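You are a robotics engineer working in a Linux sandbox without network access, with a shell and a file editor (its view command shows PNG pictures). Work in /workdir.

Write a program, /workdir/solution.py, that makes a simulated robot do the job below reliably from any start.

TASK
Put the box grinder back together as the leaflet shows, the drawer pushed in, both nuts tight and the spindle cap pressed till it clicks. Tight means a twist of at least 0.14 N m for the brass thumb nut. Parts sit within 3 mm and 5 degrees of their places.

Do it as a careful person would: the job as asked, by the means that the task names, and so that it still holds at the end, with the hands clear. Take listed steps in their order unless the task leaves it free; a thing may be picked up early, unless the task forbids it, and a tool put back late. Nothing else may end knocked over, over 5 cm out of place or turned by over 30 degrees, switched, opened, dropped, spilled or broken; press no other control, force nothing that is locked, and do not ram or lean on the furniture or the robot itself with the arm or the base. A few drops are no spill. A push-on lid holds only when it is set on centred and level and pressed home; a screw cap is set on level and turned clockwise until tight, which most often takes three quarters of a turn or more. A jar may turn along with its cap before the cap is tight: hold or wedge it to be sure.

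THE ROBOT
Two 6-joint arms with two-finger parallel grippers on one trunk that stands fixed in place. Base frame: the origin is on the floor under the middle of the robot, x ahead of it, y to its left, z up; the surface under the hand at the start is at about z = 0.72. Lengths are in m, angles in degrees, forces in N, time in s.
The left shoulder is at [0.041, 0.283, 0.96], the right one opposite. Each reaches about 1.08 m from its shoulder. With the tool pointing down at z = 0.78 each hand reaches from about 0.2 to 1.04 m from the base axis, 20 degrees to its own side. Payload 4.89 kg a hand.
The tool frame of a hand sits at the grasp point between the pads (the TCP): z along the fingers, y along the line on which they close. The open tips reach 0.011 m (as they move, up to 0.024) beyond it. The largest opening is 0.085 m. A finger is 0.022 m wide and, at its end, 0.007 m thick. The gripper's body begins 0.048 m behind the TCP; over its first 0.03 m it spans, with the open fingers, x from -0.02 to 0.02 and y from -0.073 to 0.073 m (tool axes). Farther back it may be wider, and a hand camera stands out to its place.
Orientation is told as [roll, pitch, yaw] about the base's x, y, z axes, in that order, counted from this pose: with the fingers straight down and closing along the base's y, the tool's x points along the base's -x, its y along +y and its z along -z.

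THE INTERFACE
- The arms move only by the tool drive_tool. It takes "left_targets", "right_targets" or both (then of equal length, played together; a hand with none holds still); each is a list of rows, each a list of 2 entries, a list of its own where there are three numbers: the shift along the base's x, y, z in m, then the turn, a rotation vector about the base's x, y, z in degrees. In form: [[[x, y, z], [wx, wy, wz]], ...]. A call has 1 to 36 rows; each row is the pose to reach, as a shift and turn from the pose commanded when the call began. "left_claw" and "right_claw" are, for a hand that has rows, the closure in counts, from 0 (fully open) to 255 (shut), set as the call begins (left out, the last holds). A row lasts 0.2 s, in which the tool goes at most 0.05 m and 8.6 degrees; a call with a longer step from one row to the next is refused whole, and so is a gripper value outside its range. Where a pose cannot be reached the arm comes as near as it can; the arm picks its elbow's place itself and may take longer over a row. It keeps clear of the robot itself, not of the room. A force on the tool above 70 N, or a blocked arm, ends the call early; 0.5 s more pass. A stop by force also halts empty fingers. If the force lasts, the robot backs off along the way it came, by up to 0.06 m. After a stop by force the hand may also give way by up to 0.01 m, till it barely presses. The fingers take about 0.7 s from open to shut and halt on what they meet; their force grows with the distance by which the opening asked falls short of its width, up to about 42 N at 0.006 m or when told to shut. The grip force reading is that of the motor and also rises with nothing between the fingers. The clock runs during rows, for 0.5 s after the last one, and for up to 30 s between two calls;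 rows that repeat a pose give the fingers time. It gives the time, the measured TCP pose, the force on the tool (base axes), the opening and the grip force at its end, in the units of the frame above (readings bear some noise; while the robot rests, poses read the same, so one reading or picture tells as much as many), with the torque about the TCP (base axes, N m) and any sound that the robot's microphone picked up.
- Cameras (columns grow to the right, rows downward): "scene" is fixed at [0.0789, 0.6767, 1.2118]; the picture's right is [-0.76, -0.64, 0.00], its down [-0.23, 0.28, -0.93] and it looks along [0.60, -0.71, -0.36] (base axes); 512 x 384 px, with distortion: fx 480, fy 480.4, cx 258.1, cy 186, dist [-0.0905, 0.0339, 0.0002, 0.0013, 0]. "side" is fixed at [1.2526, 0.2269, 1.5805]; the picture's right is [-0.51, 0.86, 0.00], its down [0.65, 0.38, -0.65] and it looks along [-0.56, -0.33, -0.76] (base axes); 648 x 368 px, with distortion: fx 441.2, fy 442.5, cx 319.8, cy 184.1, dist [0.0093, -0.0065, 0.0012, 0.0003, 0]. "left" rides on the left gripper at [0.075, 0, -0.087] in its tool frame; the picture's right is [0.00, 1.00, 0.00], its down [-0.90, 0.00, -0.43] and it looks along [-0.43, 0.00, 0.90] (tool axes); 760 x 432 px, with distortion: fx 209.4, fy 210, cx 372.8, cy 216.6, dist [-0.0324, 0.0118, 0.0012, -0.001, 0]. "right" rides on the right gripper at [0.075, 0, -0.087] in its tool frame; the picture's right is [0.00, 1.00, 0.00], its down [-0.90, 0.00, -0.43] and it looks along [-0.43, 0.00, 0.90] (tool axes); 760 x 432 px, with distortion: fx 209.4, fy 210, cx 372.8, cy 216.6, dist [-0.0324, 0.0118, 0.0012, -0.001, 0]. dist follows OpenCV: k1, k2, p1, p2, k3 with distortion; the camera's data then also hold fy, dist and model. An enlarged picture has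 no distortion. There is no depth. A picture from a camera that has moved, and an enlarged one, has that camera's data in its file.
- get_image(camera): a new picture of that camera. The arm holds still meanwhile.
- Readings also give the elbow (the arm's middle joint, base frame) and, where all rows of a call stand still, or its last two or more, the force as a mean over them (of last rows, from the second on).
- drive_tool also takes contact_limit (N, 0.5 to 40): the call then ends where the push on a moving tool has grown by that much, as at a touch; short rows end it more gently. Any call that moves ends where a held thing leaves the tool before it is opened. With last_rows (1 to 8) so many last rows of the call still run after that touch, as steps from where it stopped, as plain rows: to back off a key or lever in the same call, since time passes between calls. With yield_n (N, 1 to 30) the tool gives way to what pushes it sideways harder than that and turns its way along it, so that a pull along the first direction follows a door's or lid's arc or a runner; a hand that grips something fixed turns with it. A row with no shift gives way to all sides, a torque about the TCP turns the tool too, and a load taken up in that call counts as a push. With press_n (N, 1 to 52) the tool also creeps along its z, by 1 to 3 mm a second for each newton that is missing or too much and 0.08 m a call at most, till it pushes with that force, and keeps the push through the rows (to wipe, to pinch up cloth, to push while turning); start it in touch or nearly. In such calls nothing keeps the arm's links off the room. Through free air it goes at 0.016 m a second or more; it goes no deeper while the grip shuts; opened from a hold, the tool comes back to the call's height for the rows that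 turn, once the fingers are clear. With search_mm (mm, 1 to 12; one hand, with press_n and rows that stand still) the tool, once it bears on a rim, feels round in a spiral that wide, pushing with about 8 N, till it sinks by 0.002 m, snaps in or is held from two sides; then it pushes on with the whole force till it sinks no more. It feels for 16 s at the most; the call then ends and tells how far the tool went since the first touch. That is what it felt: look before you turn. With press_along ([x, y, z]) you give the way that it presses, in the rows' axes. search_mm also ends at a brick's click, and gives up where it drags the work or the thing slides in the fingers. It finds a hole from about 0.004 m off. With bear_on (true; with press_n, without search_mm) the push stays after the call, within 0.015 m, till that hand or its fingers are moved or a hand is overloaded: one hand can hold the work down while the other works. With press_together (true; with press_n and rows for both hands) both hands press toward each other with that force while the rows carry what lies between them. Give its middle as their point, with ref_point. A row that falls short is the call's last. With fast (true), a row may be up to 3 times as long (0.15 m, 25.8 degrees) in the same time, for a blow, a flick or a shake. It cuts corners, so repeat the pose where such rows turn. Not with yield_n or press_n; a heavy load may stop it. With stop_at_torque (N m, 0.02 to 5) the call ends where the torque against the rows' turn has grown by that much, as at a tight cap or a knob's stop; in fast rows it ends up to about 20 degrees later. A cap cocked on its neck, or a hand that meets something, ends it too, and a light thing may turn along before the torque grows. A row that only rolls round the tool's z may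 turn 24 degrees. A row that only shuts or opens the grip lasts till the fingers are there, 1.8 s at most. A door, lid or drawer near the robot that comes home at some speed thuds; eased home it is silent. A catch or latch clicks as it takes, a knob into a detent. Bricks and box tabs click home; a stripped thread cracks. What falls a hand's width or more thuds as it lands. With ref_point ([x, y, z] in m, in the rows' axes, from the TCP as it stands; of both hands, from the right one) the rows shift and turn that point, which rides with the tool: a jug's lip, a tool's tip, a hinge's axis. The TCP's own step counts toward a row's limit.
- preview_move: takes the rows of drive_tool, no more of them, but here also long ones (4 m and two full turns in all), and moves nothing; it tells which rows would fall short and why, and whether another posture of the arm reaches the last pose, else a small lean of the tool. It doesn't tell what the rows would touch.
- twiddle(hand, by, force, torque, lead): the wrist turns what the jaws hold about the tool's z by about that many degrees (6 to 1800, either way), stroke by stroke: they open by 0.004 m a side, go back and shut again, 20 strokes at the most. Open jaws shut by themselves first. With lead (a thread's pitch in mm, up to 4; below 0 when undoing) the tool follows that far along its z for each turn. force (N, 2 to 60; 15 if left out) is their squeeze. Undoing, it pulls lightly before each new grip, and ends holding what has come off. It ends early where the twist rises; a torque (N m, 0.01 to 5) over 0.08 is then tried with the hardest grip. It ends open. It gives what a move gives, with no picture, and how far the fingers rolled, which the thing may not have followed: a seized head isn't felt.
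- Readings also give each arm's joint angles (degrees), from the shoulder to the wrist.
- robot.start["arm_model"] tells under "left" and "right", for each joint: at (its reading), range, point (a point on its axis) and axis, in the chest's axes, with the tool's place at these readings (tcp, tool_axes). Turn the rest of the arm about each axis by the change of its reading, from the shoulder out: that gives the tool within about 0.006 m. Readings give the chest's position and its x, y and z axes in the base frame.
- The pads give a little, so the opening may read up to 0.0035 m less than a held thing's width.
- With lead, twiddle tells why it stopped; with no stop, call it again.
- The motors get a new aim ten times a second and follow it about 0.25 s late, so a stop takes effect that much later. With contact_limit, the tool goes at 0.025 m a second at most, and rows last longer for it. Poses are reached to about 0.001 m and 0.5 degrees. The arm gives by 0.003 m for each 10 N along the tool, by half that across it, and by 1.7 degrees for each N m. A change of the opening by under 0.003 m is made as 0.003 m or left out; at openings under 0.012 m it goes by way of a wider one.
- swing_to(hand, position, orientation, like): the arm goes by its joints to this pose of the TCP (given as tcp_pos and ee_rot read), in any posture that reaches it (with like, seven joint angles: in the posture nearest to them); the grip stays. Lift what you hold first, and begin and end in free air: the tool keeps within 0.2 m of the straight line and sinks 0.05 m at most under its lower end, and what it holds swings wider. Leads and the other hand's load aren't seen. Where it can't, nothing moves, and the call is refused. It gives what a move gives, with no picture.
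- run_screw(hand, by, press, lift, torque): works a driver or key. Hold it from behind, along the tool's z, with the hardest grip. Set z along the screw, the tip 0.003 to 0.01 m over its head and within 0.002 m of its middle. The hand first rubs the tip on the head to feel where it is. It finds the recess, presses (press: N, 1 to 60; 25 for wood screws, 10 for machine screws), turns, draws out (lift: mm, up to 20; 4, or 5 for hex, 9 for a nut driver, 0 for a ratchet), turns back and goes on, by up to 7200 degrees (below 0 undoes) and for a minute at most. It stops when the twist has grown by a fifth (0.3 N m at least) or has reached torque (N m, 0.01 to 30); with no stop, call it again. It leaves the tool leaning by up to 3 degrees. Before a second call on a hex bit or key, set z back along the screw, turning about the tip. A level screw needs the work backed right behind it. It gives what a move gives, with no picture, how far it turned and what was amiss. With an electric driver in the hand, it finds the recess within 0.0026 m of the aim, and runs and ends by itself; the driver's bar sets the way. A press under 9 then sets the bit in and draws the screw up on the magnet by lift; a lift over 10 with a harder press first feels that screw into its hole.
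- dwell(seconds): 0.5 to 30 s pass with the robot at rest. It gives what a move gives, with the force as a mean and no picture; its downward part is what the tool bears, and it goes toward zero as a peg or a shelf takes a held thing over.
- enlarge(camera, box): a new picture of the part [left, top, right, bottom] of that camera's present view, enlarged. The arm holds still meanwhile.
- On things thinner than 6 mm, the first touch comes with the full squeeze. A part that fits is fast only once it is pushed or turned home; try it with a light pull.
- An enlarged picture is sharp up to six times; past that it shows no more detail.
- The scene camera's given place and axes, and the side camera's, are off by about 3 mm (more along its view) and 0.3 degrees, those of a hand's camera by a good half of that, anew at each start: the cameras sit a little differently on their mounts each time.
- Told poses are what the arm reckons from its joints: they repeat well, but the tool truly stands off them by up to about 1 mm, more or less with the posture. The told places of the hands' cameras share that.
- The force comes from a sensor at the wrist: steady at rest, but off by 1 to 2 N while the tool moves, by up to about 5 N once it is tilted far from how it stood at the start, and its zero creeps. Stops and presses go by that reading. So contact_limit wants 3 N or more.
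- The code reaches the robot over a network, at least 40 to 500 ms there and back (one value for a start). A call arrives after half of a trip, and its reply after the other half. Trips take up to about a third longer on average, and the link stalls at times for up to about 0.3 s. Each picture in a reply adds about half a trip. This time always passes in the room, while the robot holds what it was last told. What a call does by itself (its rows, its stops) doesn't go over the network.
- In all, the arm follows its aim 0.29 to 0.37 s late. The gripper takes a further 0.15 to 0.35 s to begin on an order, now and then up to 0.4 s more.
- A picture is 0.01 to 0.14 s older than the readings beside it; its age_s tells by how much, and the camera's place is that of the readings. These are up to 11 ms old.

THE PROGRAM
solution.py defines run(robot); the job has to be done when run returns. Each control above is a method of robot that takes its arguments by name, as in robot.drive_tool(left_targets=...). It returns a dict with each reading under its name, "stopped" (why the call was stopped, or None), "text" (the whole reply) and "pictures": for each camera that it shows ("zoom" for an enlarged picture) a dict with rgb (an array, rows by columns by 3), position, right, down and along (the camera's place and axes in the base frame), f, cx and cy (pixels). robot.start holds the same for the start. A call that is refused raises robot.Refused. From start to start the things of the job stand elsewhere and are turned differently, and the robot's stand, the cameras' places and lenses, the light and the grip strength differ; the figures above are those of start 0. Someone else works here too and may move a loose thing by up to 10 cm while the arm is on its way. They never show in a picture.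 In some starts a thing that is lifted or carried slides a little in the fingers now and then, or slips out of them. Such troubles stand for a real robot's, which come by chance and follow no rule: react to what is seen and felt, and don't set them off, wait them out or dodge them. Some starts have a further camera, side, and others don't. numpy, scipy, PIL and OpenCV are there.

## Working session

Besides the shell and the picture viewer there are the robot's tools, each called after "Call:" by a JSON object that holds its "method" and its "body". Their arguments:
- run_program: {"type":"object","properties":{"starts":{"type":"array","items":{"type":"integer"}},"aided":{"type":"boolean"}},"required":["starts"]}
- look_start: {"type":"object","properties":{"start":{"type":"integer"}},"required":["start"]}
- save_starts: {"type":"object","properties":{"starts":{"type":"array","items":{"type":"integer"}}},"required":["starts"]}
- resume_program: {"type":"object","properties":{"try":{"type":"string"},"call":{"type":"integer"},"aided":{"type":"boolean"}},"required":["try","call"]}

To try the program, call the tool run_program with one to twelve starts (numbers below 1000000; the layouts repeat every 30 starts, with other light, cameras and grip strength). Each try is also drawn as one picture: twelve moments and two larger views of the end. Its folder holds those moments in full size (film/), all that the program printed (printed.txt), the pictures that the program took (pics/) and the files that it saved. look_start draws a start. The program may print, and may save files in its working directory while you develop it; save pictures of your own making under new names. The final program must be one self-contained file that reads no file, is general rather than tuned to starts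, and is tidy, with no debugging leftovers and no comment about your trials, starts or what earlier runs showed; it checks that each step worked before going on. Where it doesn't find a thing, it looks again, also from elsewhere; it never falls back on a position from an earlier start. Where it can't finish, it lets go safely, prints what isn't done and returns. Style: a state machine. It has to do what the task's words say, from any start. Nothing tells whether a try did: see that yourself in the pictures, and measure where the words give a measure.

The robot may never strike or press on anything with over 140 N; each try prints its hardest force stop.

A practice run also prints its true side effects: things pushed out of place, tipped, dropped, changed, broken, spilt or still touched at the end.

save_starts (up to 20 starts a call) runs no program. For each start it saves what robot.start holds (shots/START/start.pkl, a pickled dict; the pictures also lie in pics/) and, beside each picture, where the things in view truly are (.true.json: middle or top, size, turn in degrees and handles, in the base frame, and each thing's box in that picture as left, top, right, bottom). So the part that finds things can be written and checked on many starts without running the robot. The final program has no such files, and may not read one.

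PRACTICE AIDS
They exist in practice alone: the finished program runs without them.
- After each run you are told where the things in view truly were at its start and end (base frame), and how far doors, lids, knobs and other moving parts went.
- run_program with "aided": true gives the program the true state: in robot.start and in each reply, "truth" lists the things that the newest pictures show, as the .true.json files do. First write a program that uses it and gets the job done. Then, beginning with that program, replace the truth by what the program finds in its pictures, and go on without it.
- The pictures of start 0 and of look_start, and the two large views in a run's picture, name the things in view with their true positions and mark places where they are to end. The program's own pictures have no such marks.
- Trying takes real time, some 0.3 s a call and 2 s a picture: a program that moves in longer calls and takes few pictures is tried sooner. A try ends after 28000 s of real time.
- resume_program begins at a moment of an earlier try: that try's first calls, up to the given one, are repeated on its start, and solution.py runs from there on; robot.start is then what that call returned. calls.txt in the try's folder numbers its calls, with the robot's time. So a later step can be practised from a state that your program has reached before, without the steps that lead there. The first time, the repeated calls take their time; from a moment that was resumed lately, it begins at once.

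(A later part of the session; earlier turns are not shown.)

```bash
cd /workdir && cat src/c_vision.py src/f_find.py; cat exp/dev.py exp/t_job.py exp/sub.py exp/ov.py build.sh
```

```text
# ---------------------------------------------------------------- pictures

class View:
    """A picture, with the place of its camera and the solids that may stand in its way."""

    def __init__(self, data, camera, solids, tint):
        self.rgb, self.f, self.centre = data['rgb'], data['f'], np.array([data['cx'], data['cy']])
        self.camera, self.solids, self.tint = camera, solids, tint
        self.size = np.array(self.rgb.shape[1::-1])

    def log(self):
        return cv2.GaussianBlur(np.log(self.rgb.astype(np.float32) + 12), (0, 0), .8)

    @property
    def eye(self):
        return self.camera[:3, 3]

    def project(self, points):
        q = (points - self.eye) @ self.camera[:3, :3]
        return q[..., :2] / np.maximum(q[..., 2:], 1e-3) * self.f + self.centre

    def on_plane(self, uv, height):
        way = np.concatenate([(uv - self.centre) / self.f, np.ones_like(uv[..., :1])], -1) @ self.camera[:3, :3].T
        return self.eye + way * (height - self.eye[2]) / np.minimum(way[..., 2:], -1e-3)

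    def pixel(self, point):
        """The size of a pixel at a point."""
        return abs((point - self.eye) @ self.camera[:3, 2]) / self.f

    def within(self, uv, margin=3):
        return ((uv > margin) & (uv < self.size - 1 - margin)).all(-1)

    def sees(self, points, others=()):
        seen = self.within(self.project(points))
        for shape, T in (*self.solids, *others):
            seen[seen] = ~shape.hides(apply(inv(T), points[seen]), apply(inv(T), self.eye))
        return seen

    def edge_points(self, shape, T, others=(), most=500):
        """The points of a shape's edges that show here, their pixels, and the edges' normals in the picture."""
        points, tangents = shape.edges(apply(inv(T), self.eye), most)
        points, tangents = apply(T, points), tangents @ T[:3, :3].T
        seen = self.sees(points, others)
        points, tangents = points[seen], tangents[seen]
        uv = self.project(points)
        return points, uv, unit(self.project(points + 1e-4 * tangents) - uv)[:, ::-1] * [1, -1]

    def find_edges(self, uv, normals, reach):
        """How far along its normal the likeliest edge lies from each pixel, and how clear it is (0 to 1)."""
        steps = np.arange(-reach - 1.5, reach + 1.6, .5)
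        across = uv[:, None] + steps[:, None] * normals[:, None]
        profile = sum(sample(self.log, across + k * normals[:, None, ::-1] * [1, -1]) for k in (-2, 0, 2)) / 3
        slope = np.linalg.norm(profile[:, 2:] - profile[:, :-2], axis=2)
        peak = (slope[:, 1:-1] >= slope[:, 2:]) & (slope[:, 1:-1] > slope[:, :-2])
        merit = peak * np.minimum(slope[:, 1:-1], .25) * np.exp(-2 * (steps[2:-2] / reach) ** 2)
        i, j = np.arange(len(uv)), merit.argmax(1)
        a, b, c = slope[i, j], slope[i, j + 1], slope[i, j + 2]
        offset = steps[j + 2] + .25 * (a - c) / np.minimum(a - 2 * b + c, -1e-6)
        return np.clip(offset, -reach, reach), np.clip((b - .02) / .08, 0, 1) * peak[i, j]

    def uncovered(self, others):
        """1 where the picture shows neither the gripper nor these solids."""
        mask = np.ones(self.size[::-1], np.float32)
        pieces = [(np.array(list(itertools.product(*block.T))), T) for shape, T in self.solids for block in shape.blocks]
        for corners, T in pieces + [(shape.hull, T) for shape, T in others]:
            corners = apply(T, corners)
            corners = corners[(corners - self.eye) @ self.camera[:3, 2] > .005]
            if len(corners):
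                cv2.fillConvexPoly(mask, cv2.convexHull(self.project(corners).astype(np.int32)), 0)
        return cv2.erode(mask, np.ones((7, 7)))

    def likeness(self, logs):
        """How much each of these pixel values looks like each material (0 to 1)."""
        colour = (chroma(logs) - self.tint)[..., None, :]
        return np.exp(-.5 * (((colour - COLOURS[:, :3]) / COLOURS[:, 3:]) ** 2).sum(-1))

    def looks_pale(self, logs):
        return (self.likeness(logs)[..., WHITE] > .15) | (logs[..., 2] > self.tint[2] - self.tint[1] + .4)


def chroma(logs):
    return np.stack([logs[..., 0] - logs[..., 1], logs[..., 1] - logs[..., 2], logs[..., 1]], -1)


def tint_of(views):
    """The colour that the work board has in these pictures, judged by the wooden table."""
    colour = np.vstack([chroma(view.log[::5, ::5]).reshape(-1, 3) for view in views])
    wood = np.array([.24, .38, 0])
    for spread in (.15, .08, .05):
        wood = np.median(colour[np.linalg.norm(colour[:, :2] - wood[:2], axis=1) < spread], 0)
    return (wood - [.19, .30, .28]).astype(np.float32)


def edge_maps(logs):
    """For eight directions of an edge's normal, how clearly such an edge shows at or next to each pixel."""
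    gx, gy = (cv2.Sobel(logs, cv2.CV_32F, *d, scale=.25) for d in ((1, 0), (0, 1)))
    slopes = [np.linalg.norm(gx * np.cos(a) + gy * np.sin(a), axis=2) for a in np.arange(8, dtype=np.float32) * np.pi / 8]
    maps = [np.clip((slopes[k] - slopes[k - 4] - .02) / .15, 0, 1) * (slopes[k] > 2 * slopes[k - 4]) for k in range(8)]
    return np.stack([.5 * cv2.GaussianBlur(cv2.dilate(m, np.ones((3, 3))), (0, 0), 1) + .5 * cv2.blur(m, (2, 2)) for m in maps], -1)


def edge_bins(normals):
    return np.round(np.arctan2(normals[:, 1], normals[:, 0]) * 8 / np.pi).astype(int) % 8


def sample(image, uv):
    uv = uv.astype(np.float32)
    return cv2.remap(image, uv[..., 0], uv[..., 1], cv2.INTER_LINEAR, borderMode=cv2.BORDER_REPLICATE)


def fit(shape, T, views, doubt, reach, others=(), axes=np.eye(3), wobble=.3):
    """Move a shape till its edges lie on those in the pictures.
    doubt: how far off T may be, along and about the axes (mm, degrees); reach: the same for its edges (mm);
    wobble: how far each camera may stand off its told place (mm)."""
    total = np.zeros(6 + 3 * len(views))
    firmness = np.array([*doubt] + [wobble] * 3 * len(views), float) ** -2
    for k in range(6):
        rows, gaps, clear, scales = [], [], [], []
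        pivot = apply(T, shape.middle)
        for i, view in enumerate(views):
            shift = total[6 + 3 * i:9 + 3 * i] * MM
            points, uv, normals = view.edge_points(shape, shifted(T, shift), others)
            if len(points) < 6:
                continue
            pixels = max(3, min(40, reach * MM / view.pixel(pivot)) * .62 ** k)
            gap, weight = view.find_edges(uv, normals, pixels)
            slope = np.stack([((view.project(points + 1e-2 * MM * e) - uv) * normals).sum(1) / 1e-2 for e in (X, Y, Z)], 1)
            row = np.zeros((len(points), len(total)))
            row[:, :3] = slope @ axes
            row[:, 3:6] = np.radians(np.cross((points - pivot - shift) / MM, slope)) @ axes
            row[:, 6 + 3 * i:9 + 3 * i] = slope
            rows.append(row)
            gaps.append(gap)
            clear.append(weight)
            scales.append(np.full(len(gap), pixels / 3.5))
        if not rows:
            break
        J, gap, clear, scale = np.vstack(rows), np.hstack(gaps), np.hstack(clear), np.hstack(scales)
        step = np.zeros(len(total))
        for _ in range(6):
            weight = clear / (1 + ((gap - J @ step) / scale) ** 2) / (6 * scale ** 2)
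            step = np.linalg.solve(J.T @ (J * weight[:, None]) + np.diag(firmness), J.T @ (weight * gap) - firmness * total)
        total += step
        T = shifted(turned(T, turn(axes @ step[3:6]), pivot), axes @ step[:3] * MM)
    return T


def edge_support(shape, T, view, others=()):
    """For each point of a shape's edges that the picture should show, how clearly it does (0 to 1)."""
    _, uv, normals = view.edge_points(shape, T, others)
    if len(uv) < 6:
        return np.zeros(0)
    slack = max(1.2, np.clip(shape.radius / 60, .3 * MM, .8 * MM) / view.pixel(apply(T, shape.middle)))
    gap, clear = view.find_edges(uv, normals, 2.5 * slack)
    return np.sqrt(clear) * np.exp(-.5 * (gap / slack) ** 2)


def agreement(shape, T, views, others=()):
    """The share of a shape's edges that show in the pictures."""
    support = np.hstack([edge_support(shape, T, view, others) for view in views])
    return float(support.mean()) if len(support) > 25 else 0.0


def true_mount(view, tool, width):
    """Where a hand's camera sits in the tool frame, judged by the finger pads in its picture."""
    shape = pads_shape(width)
    points, _, normals = view.edge_points(shape, tool)
    shifts = np.mgrid[-12:13, -12:13, -12:13:2].reshape(3, -1).T * MM / 2
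    u, v = np.clip(view.project(points + shifts[:, None]) + .5, 0, view.size - 1).astype(int).transpose(2, 0, 1)
    score = edge_maps(cv2.GaussianBlur(view.log, (0, 0), 1))[v, u, edge_bins(normals)].mean(1)
    seen = fit(shape, shifted(tool, shifts[score.argmax()]), [view], (2, 2, 2, .12, .12, .12), 1.2, wobble=.001)
    return inv(seen) @ view.camera


# ---------------------------------------------------------------- finding things

CELL = .004
SEED_STUFF = dict(box=[WALNUT], hopper=[GREEN], drawer=[PINE, WALNUT], ring=[WHITE], spindle=[WHITE, STEEL],
                  stand=[PINE], nut=[BRASS], cap=[BLACK], crank=[PINE, STEEL])


class Finder:
    """Finds things in pictures, by their colours and their edges."""

    def __init__(self, world):
        self.world = world

    def evidence(self, view, uv, logs):
        """For each material, how much more these pixels look like it than like the bare table or board."""
        likeness = view.likeness(logs)
        on_board = self.world.off_board(view.on_plane(uv, self.world.table + BOARD_HEIGHT)) < -.003
        return likeness - np.where(on_board, likeness[..., GREY], likeness[..., PINE])[..., None]

    @staticmethod
    def cells(lo, hi, height):
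        x, y = np.meshgrid(np.arange(lo[0], hi[0], CELL), np.arange(lo[1], hi[1], CELL), indexing='ij')
        return np.stack([x, y, 0 * x + height], -1)

    @staticmethod
    def mosaic(views, cells, measure, others=()):
        """A measure of the pictures, averaged over those that show each cell."""
        total = count = 0
        for view in views:
            uv = view.project(cells)
            seen = view.within(uv) * sample(view.uncovered(others), uv)
            total, count = total + seen * measure(view, uv), count + seen
        return (total / np.maximum(count, 1)).astype(np.float32)

    # ------------------------------------------------------------ the surroundings

    @staticmethod
    def sheet(cells, found, size, open_behind):
        """The pose of the rectangle that best covers the cells where something was found."""
        n = int(np.hypot(*size) / 2 / CELL) + 10
        kernel_cells = np.mgrid[-n:n + 1, -n:n + 1, :1][..., 0].transpose(1, 2, 0) * CELL
        best = []
        for yaw in range(-45, 46, 2):
            q = (kernel_cells @ turn(yaw * Z))[..., :2]
            out = (np.abs(q) - np.array(size) / 2).max(-1)
            kernel = 1. * (out < 0) * (out > -.04) - 1. * (out > 0) * (out < .03) * (q[..., 0] < (size[0] / 2 if open_behind else 1))
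            match = cv2.filter2D(found, -1, (kernel / np.abs(kernel).sum()).astype(np.float32), borderType=cv2.BORDER_CONSTANT)
            best.append((match.max(), yaw, cells.reshape(-1, 3)[match.argmax()]))
        match, yaw, place = max(best, key=first)
        return pose(place, turn(yaw * Z)) if match > .12 else None

    def surroundings(self, views):
        """Find the board, the leaflet and the cloth; tells whether the board was seen."""
        world, level = self.world, (10, 10, 3, .01, .01, 2)
        cells = self.cells((.3, -.8), (1.25, .8), world.table + BOARD_HEIGHT)
        grey = self.mosaic(views, cells, lambda view, uv: (view.likeness(sample(view.log, uv))[..., GREY] > .15) - .4)
        board = self.sheet(cells, grey, BOARD_SIZE, False)
        if board is None:
            return False
        world.board = fit(SHAPES['board'], board, views, level, 10, wobble=1)
        world.table = world.board[2, 3] - BOARD_HEIGHT
        cells[..., 2] = world.table
        pale = self.mosaic(views, cells, lambda view, uv: view.looks_pale(sample(view.log, uv)) - .4)
        strip = self.sheet(cells, np.where(world.off_board(cells) < WORK_MARGIN, pale, -.4), (.05, .42), True)
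        if strip is not None:
            leaflet = strip @ pose(-.025 * X, turn(26.8 * Y))
            world['leaflet'].pose = fit(SHAPES['leaflet'], leaflet, views, (10, 10, .1, .01, .01, 2), 10, wobble=1)
        cloth = []
        for height in np.arange(.01, .115, .02):
            layer = cells[::3, ::3] + height * Z
            blue = self.mosaic(views, layer, lambda view, uv: view.likeness(sample(view.log, uv))[..., BLUE] > .1)
            cloth.append(layer[cv2.morphologyEx(blue, cv2.MORPH_OPEN, np.ones((3, 3))) > .7])
        cloth = np.vstack(cloth)
        world.clutter = cloth[(world.off_board(cloth) > 0) & (world.off_board(cloth) < WORK_MARGIN)]
        return True

    # ------------------------------------------------------------ the parts

    def seeds(self, thing, views, around, spread, most):
        """Places where something of the thing's size and colours shows."""
        world, shape = self.world, thing.shape
        height = world.table + BOARD_HEIGHT / 2 + dict(spindle=.012, box=.05).get(thing.kind, shape.middle[2])
        cells = self.cells(around[:2] - spread, around[:2] + spread, height)

        def measure(view, uv):
            blur = max(.5, CELL / 3 / view.pixel(around))
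            logs = cv2.GaussianBlur(view.log, (0, 0), blur)
            colour = self.evidence(view, uv, sample(logs, uv))[..., SEED_STUFF[thing.kind]].max(-1)
            edges = np.clip(np.linalg.norm(view.log - cv2.GaussianBlur(view.log, (0, 0), 1.5 * blur), axis=2) / .08 - .3, 0, 1)
            edges = sample(cv2.GaussianBlur(edges, (0, 0), blur), uv)
            edges *= np.abs(world.off_board(view.on_plane(uv, world.table + BOARD_HEIGHT)) + .001) > .008
            return np.maximum(colour, 0) + edges * (.8 if thing.kind in ('drawer', 'crank') else .2)

        found = self.mosaic(views, cells, measure, world.solids([thing])) * (world.off_board(cells) < .22)
        size = dict(spindle=.008, crank=.018).get(thing.kind, .42 * shape.radius) / CELL
        found = cv2.GaussianBlur(found, (0, 0), size) - .7 * cv2.GaussianBlur(found, (0, 0), 2.5 * size)
        peaks = np.argwhere((found == cv2.dilate(found, np.ones((int(4 * size) | 1,) * 2))) & (found > max(.02, .3 * found.max())))
        return [cells[i, j] for i, j in sorted(peaks, key=lambda ij: -found[tuple(ij)])[:most]]

    def matcher(self, thing, views, spot, spread, pixel):
        """A function that tells which of many shifts of a pose matches the pictures best, at a coarse scale."""
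        shape, others, tables = thing.shape, self.world.solids([thing]), []
        for view in views:
            half = int((spread + 1.3 * shape.radius) / pixel * 1.3)
            zoom = pixel / view.pixel(spot)
            uv = view.project(spot) + np.mgrid[-half:half + 1, -half:half + 1].T * zoom
            logs = sample(cv2.GaussianBlur(view.log, (0, 0), .4 * zoom), uv)
            inside = view.within(uv, 2 * zoom)[..., None]
            tables.append((view, uv[0, 0], zoom, (edge_maps(logs) - .3) * inside, self.evidence(view, uv, logs) * inside))

        def best(T, shifts):
            score = 0
            for view, corner, zoom, edges, evidence in tables:
                points, _, normals = view.edge_points(shape, T, others, 220)
                face, stuff = shape.face(apply(inv(T), view.eye))
                for table, at, layer, weight in ((edges, points, edge_bins(normals), 1 / 80),
                                                 (evidence, apply(T, face), stuff, .5 / shape.bulk)):
                    uv = np.clip((view.project(at + shifts[:, None]) - corner) / zoom + .5, 0, len(table) - 1).astype(int)
                    score = score + weight * table[uv[..., 1], uv[..., 0], layer].sum(1)
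            return score.max(), shifted(T, shifts[score.argmax()])
        return best

    def guesses(self, thing, views, spot, spread):
        """The resting poses near a spot that roughly match the pictures best, two for each way of lying."""
        world, shape = self.world, thing.shape
        pixel = np.clip(shape.radius / 24, .7 * MM, 2.2 * MM)
        n = int(spread / 2 / pixel) + 1
        shifts = np.mgrid[-n:n + 1, -n:n + 1, :1].reshape(3, -1).T * 2 * pixel
        shifts = shifts[np.linalg.norm(shifts, axis=1) <= 2 * n * pixel]
        best = self.matcher(thing, views, spot, spread, pixel)
        leans = [np.eye(3)]
        if abs(world.off_board(spot)) < .6 * shape.radius + .005 and thing.kind in ('ring', 'nut', 'cap', 'drawer'):
            outward = unit([world.off_board(spot + MM * e) - world.off_board(spot) for e in (X, Y, Z)])
            leans += [turn(a * np.cross(Z, outward)) for a in ((9,) if thing.kind == 'drawer' else (12, 24))]
        kept = []
        for up, period in RESTS[thing.kind]:
            found = []
            yaws = np.linspace(0, period, 1 + int(np.radians(period) * shape.radius / 4.5 / pixel), endpoint=False)
            for lean, yaw in itertools.product(leans if abs(up[2]) == 1 else leans[:1], yaws):
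                R = lean @ turn(yaw * Z) @ turn_between(unit(up), Z)
                T = world.resting(shape, pose(spot - R @ shape.middle, R))
                found.append(best(T, world.settle(shape, T, shifts)))
            found.sort(key=first, reverse=True)
            apart = [entry for entry in found if turn_size(entry[1], found[0][1]) > (20 if period else 10)]
            kept += found[:1] + apart[:1]
        return [T for score, T in kept if score > .4 * max(kept, key=first)[0]]

    def merit(self, thing, T, views):
        """How well a pose matches the pictures by its edges and its colours: about 1 if it is right."""
        shape, others, scores = thing.shape, self.world.solids([thing]), []
        for view in views:
            edges = edge_support(shape, T, view, others)
            face, stuff = shape.face(apply(inv(T), view.eye), 32)
            seen = view.sees(apply(T, face), others)
            if len(edges) and seen.any():
                uv = view.project(apply(T, face[seen]))[None]
                colours = self.evidence(view, uv, sample(view.log, uv))[0, np.arange(seen.sum()), stuff[seen]]
                scores.append((edges - .3).sum() / (.4 * min(500, len(shape.lines) + 40)) + colours.sum() / shape.bulk / 8)
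        return float(np.mean(scores)) if scores else -1.0

    def search(self, thing, views, spot, spread):
        """The merit of the best pose for a thing near a spot, and that pose."""
        shape, others = thing.shape, self.world.solids([thing])
        probes = spot + .7 * shape.radius * np.array([X, Y, -X, -Y, 0 * Z])
        shown = [(view.sees(probes, others).mean() ** 2 / view.pixel(spot) * unit(view.eye - spot)[2], view) for view in views]
        views = [view for worth, view in sorted(shown, key=first, reverse=True)[:3] if worth > 0]
        found = [(-1.0, pose(spot - shape.middle))]
        for T in self.guesses(thing, views, spot, spread) if views else ():
            T = fit(shape, T, views, (4, 4, 3, 6, 6, 8), max(3, shape.radius / MM / 9), others, wobble=.5)
            found.append((self.merit(thing, T, views), T))
        return max(found, key=first)

    def candidates(self, thing, views, around, spread, most=4):
        """Likely poses of a thing within some distance of a place, with their merits, the best first."""
        near = (.85 if thing.kind == 'crank' else .6) * thing.shape.radius + .004
        found = [self.search(thing, views, seed, near) for seed in self.seeds(thing, views, around, spread, most)]
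        return sorted(found, key=first, reverse=True)

    def slid(self, thing, view, tool):
        """The pose of a held thing that may have slid or swung between the pads."""
        best = self.matcher(thing, [view], thing.middle, .016, np.clip(thing.shape.radius / 40, .4 * MM, 1.2 * MM))
        shifts = np.mgrid[-14:15, :1, -10:17].reshape(3, -1).T * MM @ tool[:3, :3].T
        pads = apply(tool, .015 * Z)
        return max((best(turned(thing.pose, turn(a * tool[:3, 1]), pads), shifts) for a in range(-32, 33, 4)), key=first)[1]


# ---- development tracing (never part of the final program)
import pickle,time as _t,traceback
np.set_printoptions(precision=2,suppress=True,linewidth=200)
_LOG=open('log.txt','w'); _VIEWS=[]; _FITS=[]; _CLK=[0.]; _CALLS=[0]; _T0=_t.time()
def LOG(*a): print(f'[{_CLK[0]:.0f}s c{_CALLS[0]} v{len(_VIEWS)}]',*a,file=_LOG,flush=True)
def PS(T): return 'None' if T is None else f'({T[0,3]*1e3:.1f} {T[1,3]*1e3:.1f} {T[2,3]*1e3:.1f} y{heading(T[:3,0]):.1f} t{angle(T[:3,2],Z):.1f})'
def DS(A,B): return f'd{(B-A)[:3,3]*1e3} r{turn_of(B[:3,:3]@A[:3,:3].T)}'
def after(cls,name,pre=None):
    def deco(f):
        old=getattr(cls,name)
        def new(self,*a,**k):
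            p=pre(self,*a,**k) if pre else None
            r=old(self,*a,**k); f(self,r,p,*a,**k); return r
        new.__name__=name; setattr(cls,name,new)
    return deco
class Spy:
    def __init__(s,r): s._r=r; s.start=r.start; s.Refused=r.Refused
    def __getattr__(s,n):
        def f(**k):
            r=getattr(s._r,n)(**k); _CALLS[0]+=1; _CLK[0]=r.get('time_s',_CLK[0])
            if n not in('enlarge','drive_tool') or r['stopped'] or 'sound' in r['text'].lower() or 'press_n' in k:
                LOG('   ',n,{a:b for a,b in k.items() if 'targets' not in a and 'along' not in a},'|',' / '.join(l.split('; the commanded')[0] for l in r['text'].splitlines() if not l.startswith(('left_','right_','chest','time_s')) and 'joints allow' not in l).replace('the force on the tool changed by as much as was asked','touch'))
            return r
        return f
@after(Arm,'picture')
def _(arm,v,p,*a,**k): v.id=len(_VIEWS); _VIEWS.append((v,arm.name,arm.pose.copy(),arm.width))
_KIND={id(s):k for k,s in SHAPES.items()}
def MARK(tag,thing,T,views,world): _FITS.append((tag,thing.kind,T.copy(),[v.id for v in views],[(_KIND[id(s)],P.copy()) for s,P in world.solids([thing])]))
@after(Finder,'search')
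def _(F,r,p,thing,views,spot,spread):
    if len(views)<4: LOG('  search',thing.name,f'{r[0]:.2f}',PS(r[1])); MARK(f'search {r[0]:.2f}',thing,r[1],views,F.world)
@after(Finder,'candidates')
def _(F,r,p,thing,*a,**k): LOG('  cand',thing.name,[round(m,2) for m,T in r],PS(r[0][1]) if r else '')
@after(Finder,'surroundings')
def _(F,r,p,views): LOG('  board',PS(F.world.board),'leaflet',PS(F.world['leaflet'].pose),len(F.world.clutter))
_agree=agreement; _AG=[]
def agreement(*a,**k): r=_agree(*a,**k); _AG.append(round(r,2)); return r
@after(Lookout,'refit',lambda L,thing,*a,**k:thing.pose.copy())
def _(L,r,p,thing,views,*a,**k): LOG('  refit',thing.name,r,_AG[-1],DS(p,thing.pose)); MARK(f'refit {_AG[-1]}',thing,thing.pose,views,L.world)
@after(Lookout,'check_grip',lambda L,arm,**k:arm.held.placing.copy())
def _(L,r,p,arm,**k): LOG('  grip',arm.held.name,_AG[-2:],DS(p,arm.held.placing),f'w{arm.width*1e3:.1f}'); MARK(f'grip {_AG[-2:]}',arm.held,arm.held.pose,[_VIEWS[-1][0]],L.world)
_es=edge_support
def edge_support(shape,*a,**k):
    r=_es(shape,*a,**k)
    if shape is SHAPES['doorway']: LOG('  doorway',len(r),r.mean().round(2) if len(r) else '')
    return r
@after(Lookout,'find_square')
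def _(L,r,p,arm):
    s=L.world['spindle']; LOG('  square',_AG[-9:],PS(s.placing)); _FITS.append(('square','square',s.pose.copy(),[v[0].id for v in _VIEWS[-4::2]],[]))
def DUMP(world):
    pickle.dump(dict(views=[dict(f=v.f,cx=v.centre[0],cy=v.centre[1],camera=v.camera,tint=v.tint,hand=h,tool=T,width=w) for v,h,T,w in _VIEWS],fits=_FITS,
        board=world.board,table=world.table,clutter=world.clutter,poses={n:t.pose for n,t in world.things.items()}),open('log.pkl','wb'))
for _s in State:
    if _s is not State.END:
        def _w(name):
            old=getattr(Job,name)
            def new(self):
                LOG('##',name,self.thing.name if self.thing else '')
                try: return old(self)
                except Exception as e: LOG('!! ',type(e).__name__,e); raise
            setattr(Job,name,new)
        _w(_s.name.lower())
@after(Planner,'plan_pick')
def _(P,r,p,thing,*a): h=holds_of(thing.kind)[r[1]]; LOG('  pick',r[0].name,r[1],f'c{h.cost:.1f} lean {angle(h.tool[:3,2],-Z):.0f} tilt {angle((r[2]@h.tool)[:3,2],-Z):.0f}',PS(r[2]))
@after(Planner,'plan_place')
def _(P,g,p,arm,*a,**k): LOG('  place','seat' if g.host else 'rest',PS(g.placing),f'c{g.cost:.1f}')
def run(robot):
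    job=Job(Spy(robot))
    try: job.run()
    except Exception: LOG(traceback.format_exc()); raise
    finally: DUMP(job.world); LOG('real',round(_t.time()-_T0))
def sub(f,a,b,n=1):
    f=f if '/' in f else [x for x in __import__('glob').glob('/workdir/src/'+f+'_*.py')][0]
    s=open(f).read(); assert s.count(a)>=1,(f,a); assert n==0 or s.count(a)==1,('ambiguous',f,a); open(f,'w').write(s.replace(a,b))
# offline viewer: python3 exp/ov.py RUN [tag-substring] [kind] -> v/ov.png
import sys,glob,pickle
exec(''.join(open(f).read() for f in sorted(glob.glob('/workdir/src/[a-z]_*.py'))))
from PIL import Image
np.set_printoptions(precision=2,suppress=True,linewidth=170)
def load(run):
    d=glob.glob(f'/workdir/runs/{run}*')[0]; L=pickle.load(open(d+'/log.pkl','rb')); fs=sorted(glob.glob(d+'/pics/*_zoom.png'),key=lambda f:int(f.split('/')[-1].split('_')[0]))
    fs=fs[len(fs)-len(L['views']):]
    class Lazy(dict):
        def __missing__(s,i):
            l=L['views'][i]
            v=View(dict(rgb=np.array(Image.open(fs[i]).convert('RGB')),f=l['f'],cx=l['cx'],cy=l['cy']),l['camera'],[(gripper_shape(round(l['width']/MM),False),l['tool'])],l['tint']); v.l=l; v.file=fs[i]; s[i]=v; return v
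    return L,Lazy()
def world_of(L):
    W=World(); W.board,W.table,W.clutter=L['board'],L['table'],L['clutter']
    for n,T in L['poses'].items(): W[n].pose=T
    return W
def crop(v,items,size=300,others=(),pad=1.25,dots=True):
    sh,P=items[0]; c=apply(P,sh.middle); u=v.project(c); r=sh.radius*pad/v.pixel(c); k=size/2/r
    M=np.array([[k,0,size/2-k*u[0]],[0,k,size/2-k*u[1]]]); im=cv2.warpAffine(v.rgb[...,::-1],M,(size,size))
    for sh,P in items if dots else ():
        for u in v.edge_points(sh,P,others,most=2000)[1]: cv2.circle(im,tuple(np.round((M@[*u,1])*8).astype(int)),5,(255,255,0),-1,cv2.LINE_AA,3)
    return im
def sheet(ims,out='/workdir/v/ov.png',cols=5):
    while len(ims)%cols: ims.append(0*ims[0])
    cv2.imwrite(out,np.vstack([np.hstack(ims[i:i+cols]) for i in range(0,len(ims),cols)]))
if __name__=='__main__':
    L,V=load(sys.argv[1]); tag=sys.argv[2] if len(sys.argv)>2 else ''; kinds=sys.argv[3].split(',') if len(sys.argv)>3 and sys.argv[3] else None
    size=int(sys.argv[4]) if len(sys.argv)>4 else 260; ims=[]
    for t,kind,T,ids,others in L['fits']:
        if tag in t and (not kinds or kind in kinds):
            for i in ids:
                im=crop(V[i],[(SHAPES[kind],T)],size,[(SHAPES[k],P) for k,P in others]); cv2.putText(im,f'{i} {t}',(3,12),0,.42,(0,0,255),1); ims.append(im)
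    print(len(ims)); sheet(ims[-30:],cols=min(len(ims),max(1,1500//size)))
#!/bin/bash
# usage: build.sh [extra files]  -> solution.py
cd /workdir; cat src/[a-z]_*.py "$@" > solution.py; python3 -c "import ast;ast.parse(open('solution.py').read())"
```

```bash
cd /workdir && ls runs | tail -8; ls runs/018_start33 runs/018_start33/film; tail -50 runs/018_start33/log.txt | cut -c1-260; cat runs/018_start33/printed.txt | tail -30
```

```text
014_start31
014_start33
015_start31
015_start33
016_start33
017_start33
018_start31
018_start33
runs/018_start33:
calls.txt
film
film.png
log.pkl
log.txt
pics
printed.txt
solution.py

runs/018_start33/film:
00_0s.png
01_47s.png
02_75s.png
03_95s.png
04_116s.png
05_143s.png
06_184s.png
07_222s.png
08_265s.png
09_420s.png
10_613s.png
11_703s.png
[464s c180 v71]   search second nut 0.98 (808.2 -322.8 720.0 y0.0 t1.0)
[464s c180 v71] ## pick second nut
[464s c180 v71]   pick right 0 c0.0 lean 0 tilt 0 (808.1 -322.7 720.1 y-2.5 t0.1)
[467s c182 v72]   refit second nut True 0.88 d[-0.06 -0.57  0.37] r[-0.07 -0.63  0.  ]
[474s c187 v73]   grip second nut [0.89, 0.89] d[-0.12  0.1   0.31] r[-0.22 -0.57 -0.01] w22.0
[474s c187 v73] ## carry second nut
[474s c187 v73]   place seat (48.0 48.0 80.0 y15.0 t0.0) c0.0
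[477s c189 v74]   refit box True 0.81 d[ 0.26 -0.    0.2 ] r[-0.06 -0.04 -0.15]
[481s c190 v74] ## insert second nut
[481s c191 v75]   refit box True 0.96 d[-0.1   0.01 -0.12] r[0.01 0.01 0.04]
[481s c192 v76]   grip second nut [0.91, 0.89] d[-0.26  0.05  0.23] r[-0.19 -0.3  -0.01] w22.0
[483s c193 v76] before d[0.87 0.03 0.08] r[ 0.13 -0.37 -0.1 ]
[486s c194 v76]     drive_tool {'contact_limit': 4} | stopped in row 11 (right hand): touch
[486s c194 v76] short second nut 6.37 d[0.36 0.17 6.38] r[-0.17 -0.08 -0.1 ] [0.1 0.1 0.1]
[486s c194 v76] ## fasten second nut
[551s c195 v76]     twiddle {'hand': 'right', 'by': 1080, 'force': 20, 'torque': 0.25, 'lead': 1.0} | fingers rolled: 1060.0 / strokes: 7
[551s c195 v76] nut (47.3 46.3 84.0 y-145.1 t1.5) 0.0329 [-0.33 -0.16 -0.75]
[613s c196 v76]     twiddle {'hand': 'right', 'by': 1080, 'force': 20, 'torque': 0.25, 'lead': 1.0} | fingers rolled: 900.0 / strokes: 6
[613s c196 v76] nut (47.7 47.1 82.0 y-144.9 t1.4) 0.0336 [ 0.44 -0.37 -1.12]
[647s c197 v76]     twiddle {'hand': 'right', 'by': 1080, 'force': 20, 'torque': 0.25, 'lead': 1.0} | fingers rolled: 201.0 / strokes: 4 / stopped: the twist at the wrist rose to the torque asked for
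[647s c197 v76] nut (49.8 47.7 82.0 y-13.9 t0.2) 0.0325 [ 0.01 -0.52 -1.22]
[650s c199 v76] ## verify second nut
[650s c200 v77]   refit box True 0.96 d[ 0.68  0.17 -0.11] r[-0.22  0.02 -0.3 ]
[650s c201 v78]   refit second nut True 0.9 d[ 0.56 -0.18  0.23] r[-0.06 -0.39 -0.01]
[650s c201 v78] placed second nut (48.5 47.7 80.2 y15.0 t0.4)
[650s c201 v78] ## choose second nut
[652s c204 v80]   refit box True 0.88 d[-0.06  0.03 -0.01] r[ 0.04  0.03 -0.01]
[655s c207 v82]   refit box True 0.85 d[ 0.12 -0.57  0.01] r[-0.04 -0.11  0.01]
[655s c207 v82]   square [0.64, 0.79, 0.79, 0.78, 0.78, 0.78, 0.44, 0.49, 0.61] (0.6 0.5 57.9 y-17.7 t0.2)
[663s c211 v84]   search crank 0.95 (921.3 -150.3 729.9 y-111.5 t0.3)
[663s c211 v84] ## pick crank
[663s c211 v84]   pick right 0 c0.0 lean 0 tilt 0 (921.3 -150.3 729.9 y-111.5 t0.3)
[672s c214 v85]   refit crank True 0.93 d[-0.46 -0.56  0.1 ] r[ 0.14  0.14 -0.03]
[678s c219 v86]   grip crank [0.94, 0.94] d[-0.73  0.07  0.28] r[-0.21 -0.58 -0.37] w18.1
[678s c219 v86] ## carry crank
[678s c219 v86]   place seat (0.4 0.8 120.0 y-17.7 t0.0) c0.0
[684s c221 v87]   refit box True 0.85 d[0.32 0.61 0.08] r[0.13 0.01 0.1 ]
[686s c222 v87] ## insert crank
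[686s c223 v88]   refit box True 0.79 d[-0.42 -0.34  0.05] r[-0.01  0.03 -0.03]
[686s c224 v89]   grip crank [0.95, 0.95] d[-0.11 -0.03  0.24] r[ 0.04 -0.18  0.12] w18.1
[688s c225 v89] before d[ 0.21 -0.03 -0.47] r[ 0.09  0.06 -0.02]
[693s c226 v89]     drive_tool {'contact_limit': 4} | stopped in row 23 (right hand): touch
[693s c226 v89] short crank 1.63 d[-0.16 -0.28  1.63] r[ 0.08 -0.04  0.08] [ 0.2 -0.2  0.1]
[700s c227 v89]     drive_tool {'press_n': 8, 'search_mm': 3} | the right tool went since the first touch: [0.0003, 0.0011, 0.0] / stopped in row 2 (right hand): it sank and bears again, or is held from two sides
[700s c227 v89] short crank 1.72 d[0.28 0.6  1.73] r[-0.62 -0.13  0.48] [-0.84  0.04  6.67]
[700s c227 v89] !!  Trouble the crank does not go in
[700s c227 v89] ## recover crank
[700s c227 v89] ## give_up crank
[700s c227 v89] ## finish crank
[703s c228 v89] real 2085
insert: the crank does not go in
not done: crank, cap
```

```bash
cd /workdir && cat shots/33/pics/*side*.true.json 2>/dev/null | head -c 3000; ls shots/33 shots/33/pics; nproc; free -g
```

```text
{"time_s": 0.0, "things": [{"name": "grinder box", "centre": [0.689, -0.013, 0.775], "size": [0.124, 0.124, 0.093], "yaw": 77.0, "tilt": 0, "foot_top_z": [0.729, 0.822], "box": [331, 191, 399, 262]}, {"name": "grounds drawer", "centre": [0.606, -0.146, 0.749], "size": [0.084, 0.113, 0.045], "yaw": -91.0, "tilt": 11, "foot_top_z": [0.716, 0.783], "box": [291, 182, 326, 223]}, {"name": "burr ring", "centre": [0.611, 0.133, 0.737], "size": [0.052, 0.04, 0.02], "yaw": 45.0, "tilt": 20, "foot_top_z": [0.717, 0.757], "box": [416, 202, 436, 218]}, {"name": "burr spindle", "centre": [0.944, 0.024, 0.764], "size": [0.024, 0.024, 0.087], "yaw": 5.0, "tilt": 0, "foot_top_z": [0.72, 0.807], "box": [381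, 321, 393, 349]}, {"name": "grinder hopper", "centre": [0.825, 0.275, 0.751], "size": [0.158, 0.076, 0.044], "yaw": 0.0, "tilt": 0, "foot_top_z": [0.729, 0.773], "box": [492, 260, 532, 329]}, {"name": "grinder crank", "centre": [0.906, -0.185, 0.744], "size": [0.092, 0.022, 0.031], "yaw": -112.0, "tilt": 0, "foot_top_z": [0.729, 0.76], "box": [256, 301, 302, 332]}, {"name": "brass thumb nut", "centre": [0.72, -0.337, 0.727], "size": [0.022, 0.022, 0.014], "yaw": 77.0, "tilt": 0, "foot_top_z": [0.72, 0.734], "box": [214, 235, 225, 246]}, {"name": "brass thumb nut", "centre": [0.807, -0.323, 0.727], "size": [0.022, 0.022, 0.014], "yaw": -179.0, "tilt": 0, "foot_top_z": [0.72, 0.734], "box": [213, 268, 224, 279]}, {"name": "spindle cap", "centre": [0.864, -0.271, 0.737], "size": [0.018, 0.018, 0.016], "yaw": 142.0, "tilt": 0, "foot_top_z": [0.729, 0.744], "box": [234, 292, 243, 303]}]}shots/33:
pics
start.pkl

shots/33/pics:
000_left.json
000_left.png
000_left.true.json
000_right.json
000_right.png
000_right.true.json
000_scene.json
000_scene.png
000_scene.true.json
000_side.json
000_side.png
000_side.true.json
2
               total        used        free      shared  buff/cache   available
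Mem:               3           0           3           0           0           3
Swap:              0           0           0
```

View /workdir/runs/018_start33/film.png

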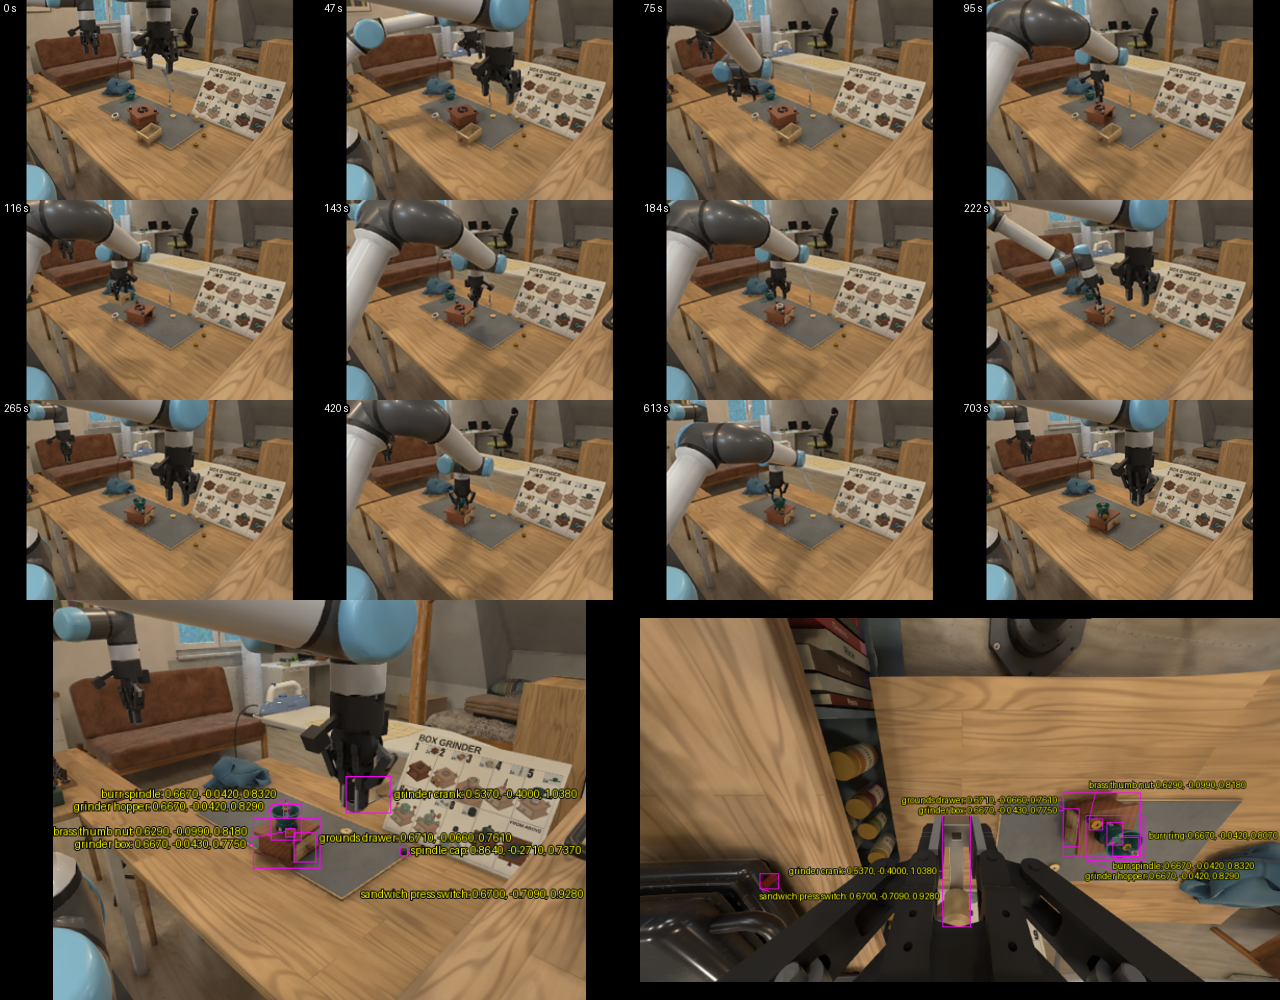

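```bash
cd /workdir && grep -h -E "short|placed|pushed|search_mm|before" runs/018_start33/log.txt | cut -c1-230; echo; tail -22 runs/018_start31/log.txt | cut -c1-250; cat runs/018_start31/calls.txt | tail -5 | cut -c1-300
```

```text
[121s c66 v31] before d[-0.53  0.27  0.65] r[ 0.13 -0.2  -0.09]
[127s c67 v31] short drawer -0.63 d[-0.24  0.59  0.03] r[ 0.07 -0.01  0.  ] [ 0.6  0.  -0.8]
[141s c74 v31] pushed d[ 0.8  -1.13  0.55] r[-0.06 -0.03  0.07] [ 0.6 -1.1  0. ]
[145s c79 v33] placed drawer (0.1 -21.7 9.8 y0.1 t0.1)
[178s c98 v40] before d[0.43 0.06 0.14] r[-0.08 -0.02 -0.21]
[181s c99 v40] short ring 0.14 d[0.62 0.26 0.14] r[-0.08 -0.02 -0.21] [0.2 0.4 0.3]
[184s c103 v42] placed ring (0.2 0.0 67.2 y-0.2 t0.2)
[218s c122 v49] before d[ 0.55 -0.   -0.12] r[-0.03 -0.02  0.2 ]
[222s c123 v49] short spindle -0.12 d[ 0.35 -0.21 -0.12] r[-0.12  0.02  0.18] [-0.6 -0.5 -0.1]
[225s c127 v51] placed spindle (0.5 -0.2 57.7 y-44.7 t0.5)
[249s c144 v58] before d[ 0.61 -0.26  0.11] r[-0.23 -0.19 -0.12]
[255s c145 v58] short hopper 10.51 d[ 0.33 -0.22 10.51] r[-0.28 -0.06 -0.12] [ 0.4 -0.3  0.7]
[258s c146 v58]     drive_tool {'press_n': 8, 'search_mm': 3} | the left tool went since the first touch: [-0.0011, -0.0001, -0.01] / stopped in row 2 (left hand): it sank and bears again, or is held from two sides
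[258s c146 v58] short hopper 0.51 d[-0.43 -0.7   0.51] r[-0.06 -0.51 -0.22] [ 0.41 -0.18  5.32]
[261s c150 v60] placed hopper (-0.5 -0.4 77.6 y44.9 t0.3)
[290s c168 v67] before d[-0.1  -0.13 -0.21] r[-0.12  0.01 -0.14]
[292s c169 v67] short first nut 6.29 d[-0.19 -0.32  6.29] r[-0.15  0.11 -0.14] [ 0.4  0.3 -1.2]
[458s c176 v69] placed first nut (-47.7 -47.7 80.5 y-0.0 t0.3)
[483s c193 v76] before d[0.87 0.03 0.08] r[ 0.13 -0.37 -0.1 ]
[486s c194 v76] short second nut 6.37 d[0.36 0.17 6.38] r[-0.17 -0.08 -0.1 ] [0.1 0.1 0.1]
[650s c201 v78] placed second nut (48.5 47.7 80.2 y15.0 t0.4)
[688s c225 v89] before d[ 0.21 -0.03 -0.47] r[ 0.09  0.06 -0.02]
[693s c226 v89] short crank 1.63 d[-0.16 -0.28  1.63] r[ 0.08 -0.04  0.08] [ 0.2 -0.2  0.1]
[700s c227 v89]     drive_tool {'press_n': 8, 'search_mm': 3} | the right tool went since the first touch: [0.0003, 0.0011, 0.0] / stopped in row 2 (right hand): it sank and bears again, or is held from two sides
[700s c227 v89] short crank 1.72 d[0.28 0.6  1.73] r[-0.62 -0.13  0.48] [-0.84  0.04  6.67]

[125s c65 v29] ## choose drawer
[132s c69 v31]   search ring 1.04 (698.8 228.6 728.4 y69.6 t0.1)
[132s c69 v31] ## pick ring
[132s c69 v31]   pick left 0 c0.0 lean 0 tilt 0 (698.8 228.6 728.4 y69.6 t0.1)
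[137s c71 v32]   refit ring True 0.99 d[-0.33  0.52 -0.2 ] r[ 0.15 -0.08 -0.02]
[143s c76 v33]   grip ring [0.87, 0.87] d[-0.25  0.11  0.13] r[-0.09 -0.5   0.2 ] w39.9
[143s c76 v33] ## carry ring
[143s c76 v33]   place seat (0.0 0.0 67.0 y180.0 t0.0) c0.0
[147s c78 v34]   refit box True 0.92 d[0.65 0.19 0.04] r[-0.13 -0.33  0.27]
[149s c79 v34] ## insert ring
[149s c80 v35]   refit box True 0.85 d[-0.07 -0.13  0.07] r[0.02 0.   0.08]
[149s c81 v36]   grip ring [0.87, 0.88] d[ 0.07 -0.03 -0.  ] r[ 0.03  0.17 -0.25] w39.9
[151s c82 v36] before d[-0.08  0.45 -0.08] r[ 0.19 -0.17  0.13]
[153s c83 v36]     drive_tool {'contact_limit': 4} | stopped in row 7 (left hand): touch
[153s c83 v36] short ring 10.02 d[ 0.05  0.56 10.02] r[ 0.09 -0.16  0.13] [ 0.7 -0.1 -0.5]
[161s c84 v36]     drive_tool {'press_n': 8, 'search_mm': 3} | the left tool went since the first touch: [0.0001, 0.0002, -0.005] / stopped in row 2 (left hand): it sank and bears again, or is held from two sides
[161s c84 v36] short ring 3.72 d[0.66 0.38 3.72] r[ 0.29 -0.19  0.13] [0.74 0.92 7.12]
[161s c84 v36] !!  Trouble the ring does not go in
[161s c84 v36] ## recover ring
[161s c84 v36] ## give_up ring
[161s c84 v36] ## finish ring
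[165s c85 v36] real 335
81 149.6 s enlarge
82 151.4 s drive_tool
83 153.3 s drive_tool
84 161.2 s drive_tool
85 165.0 s drive_tool
```

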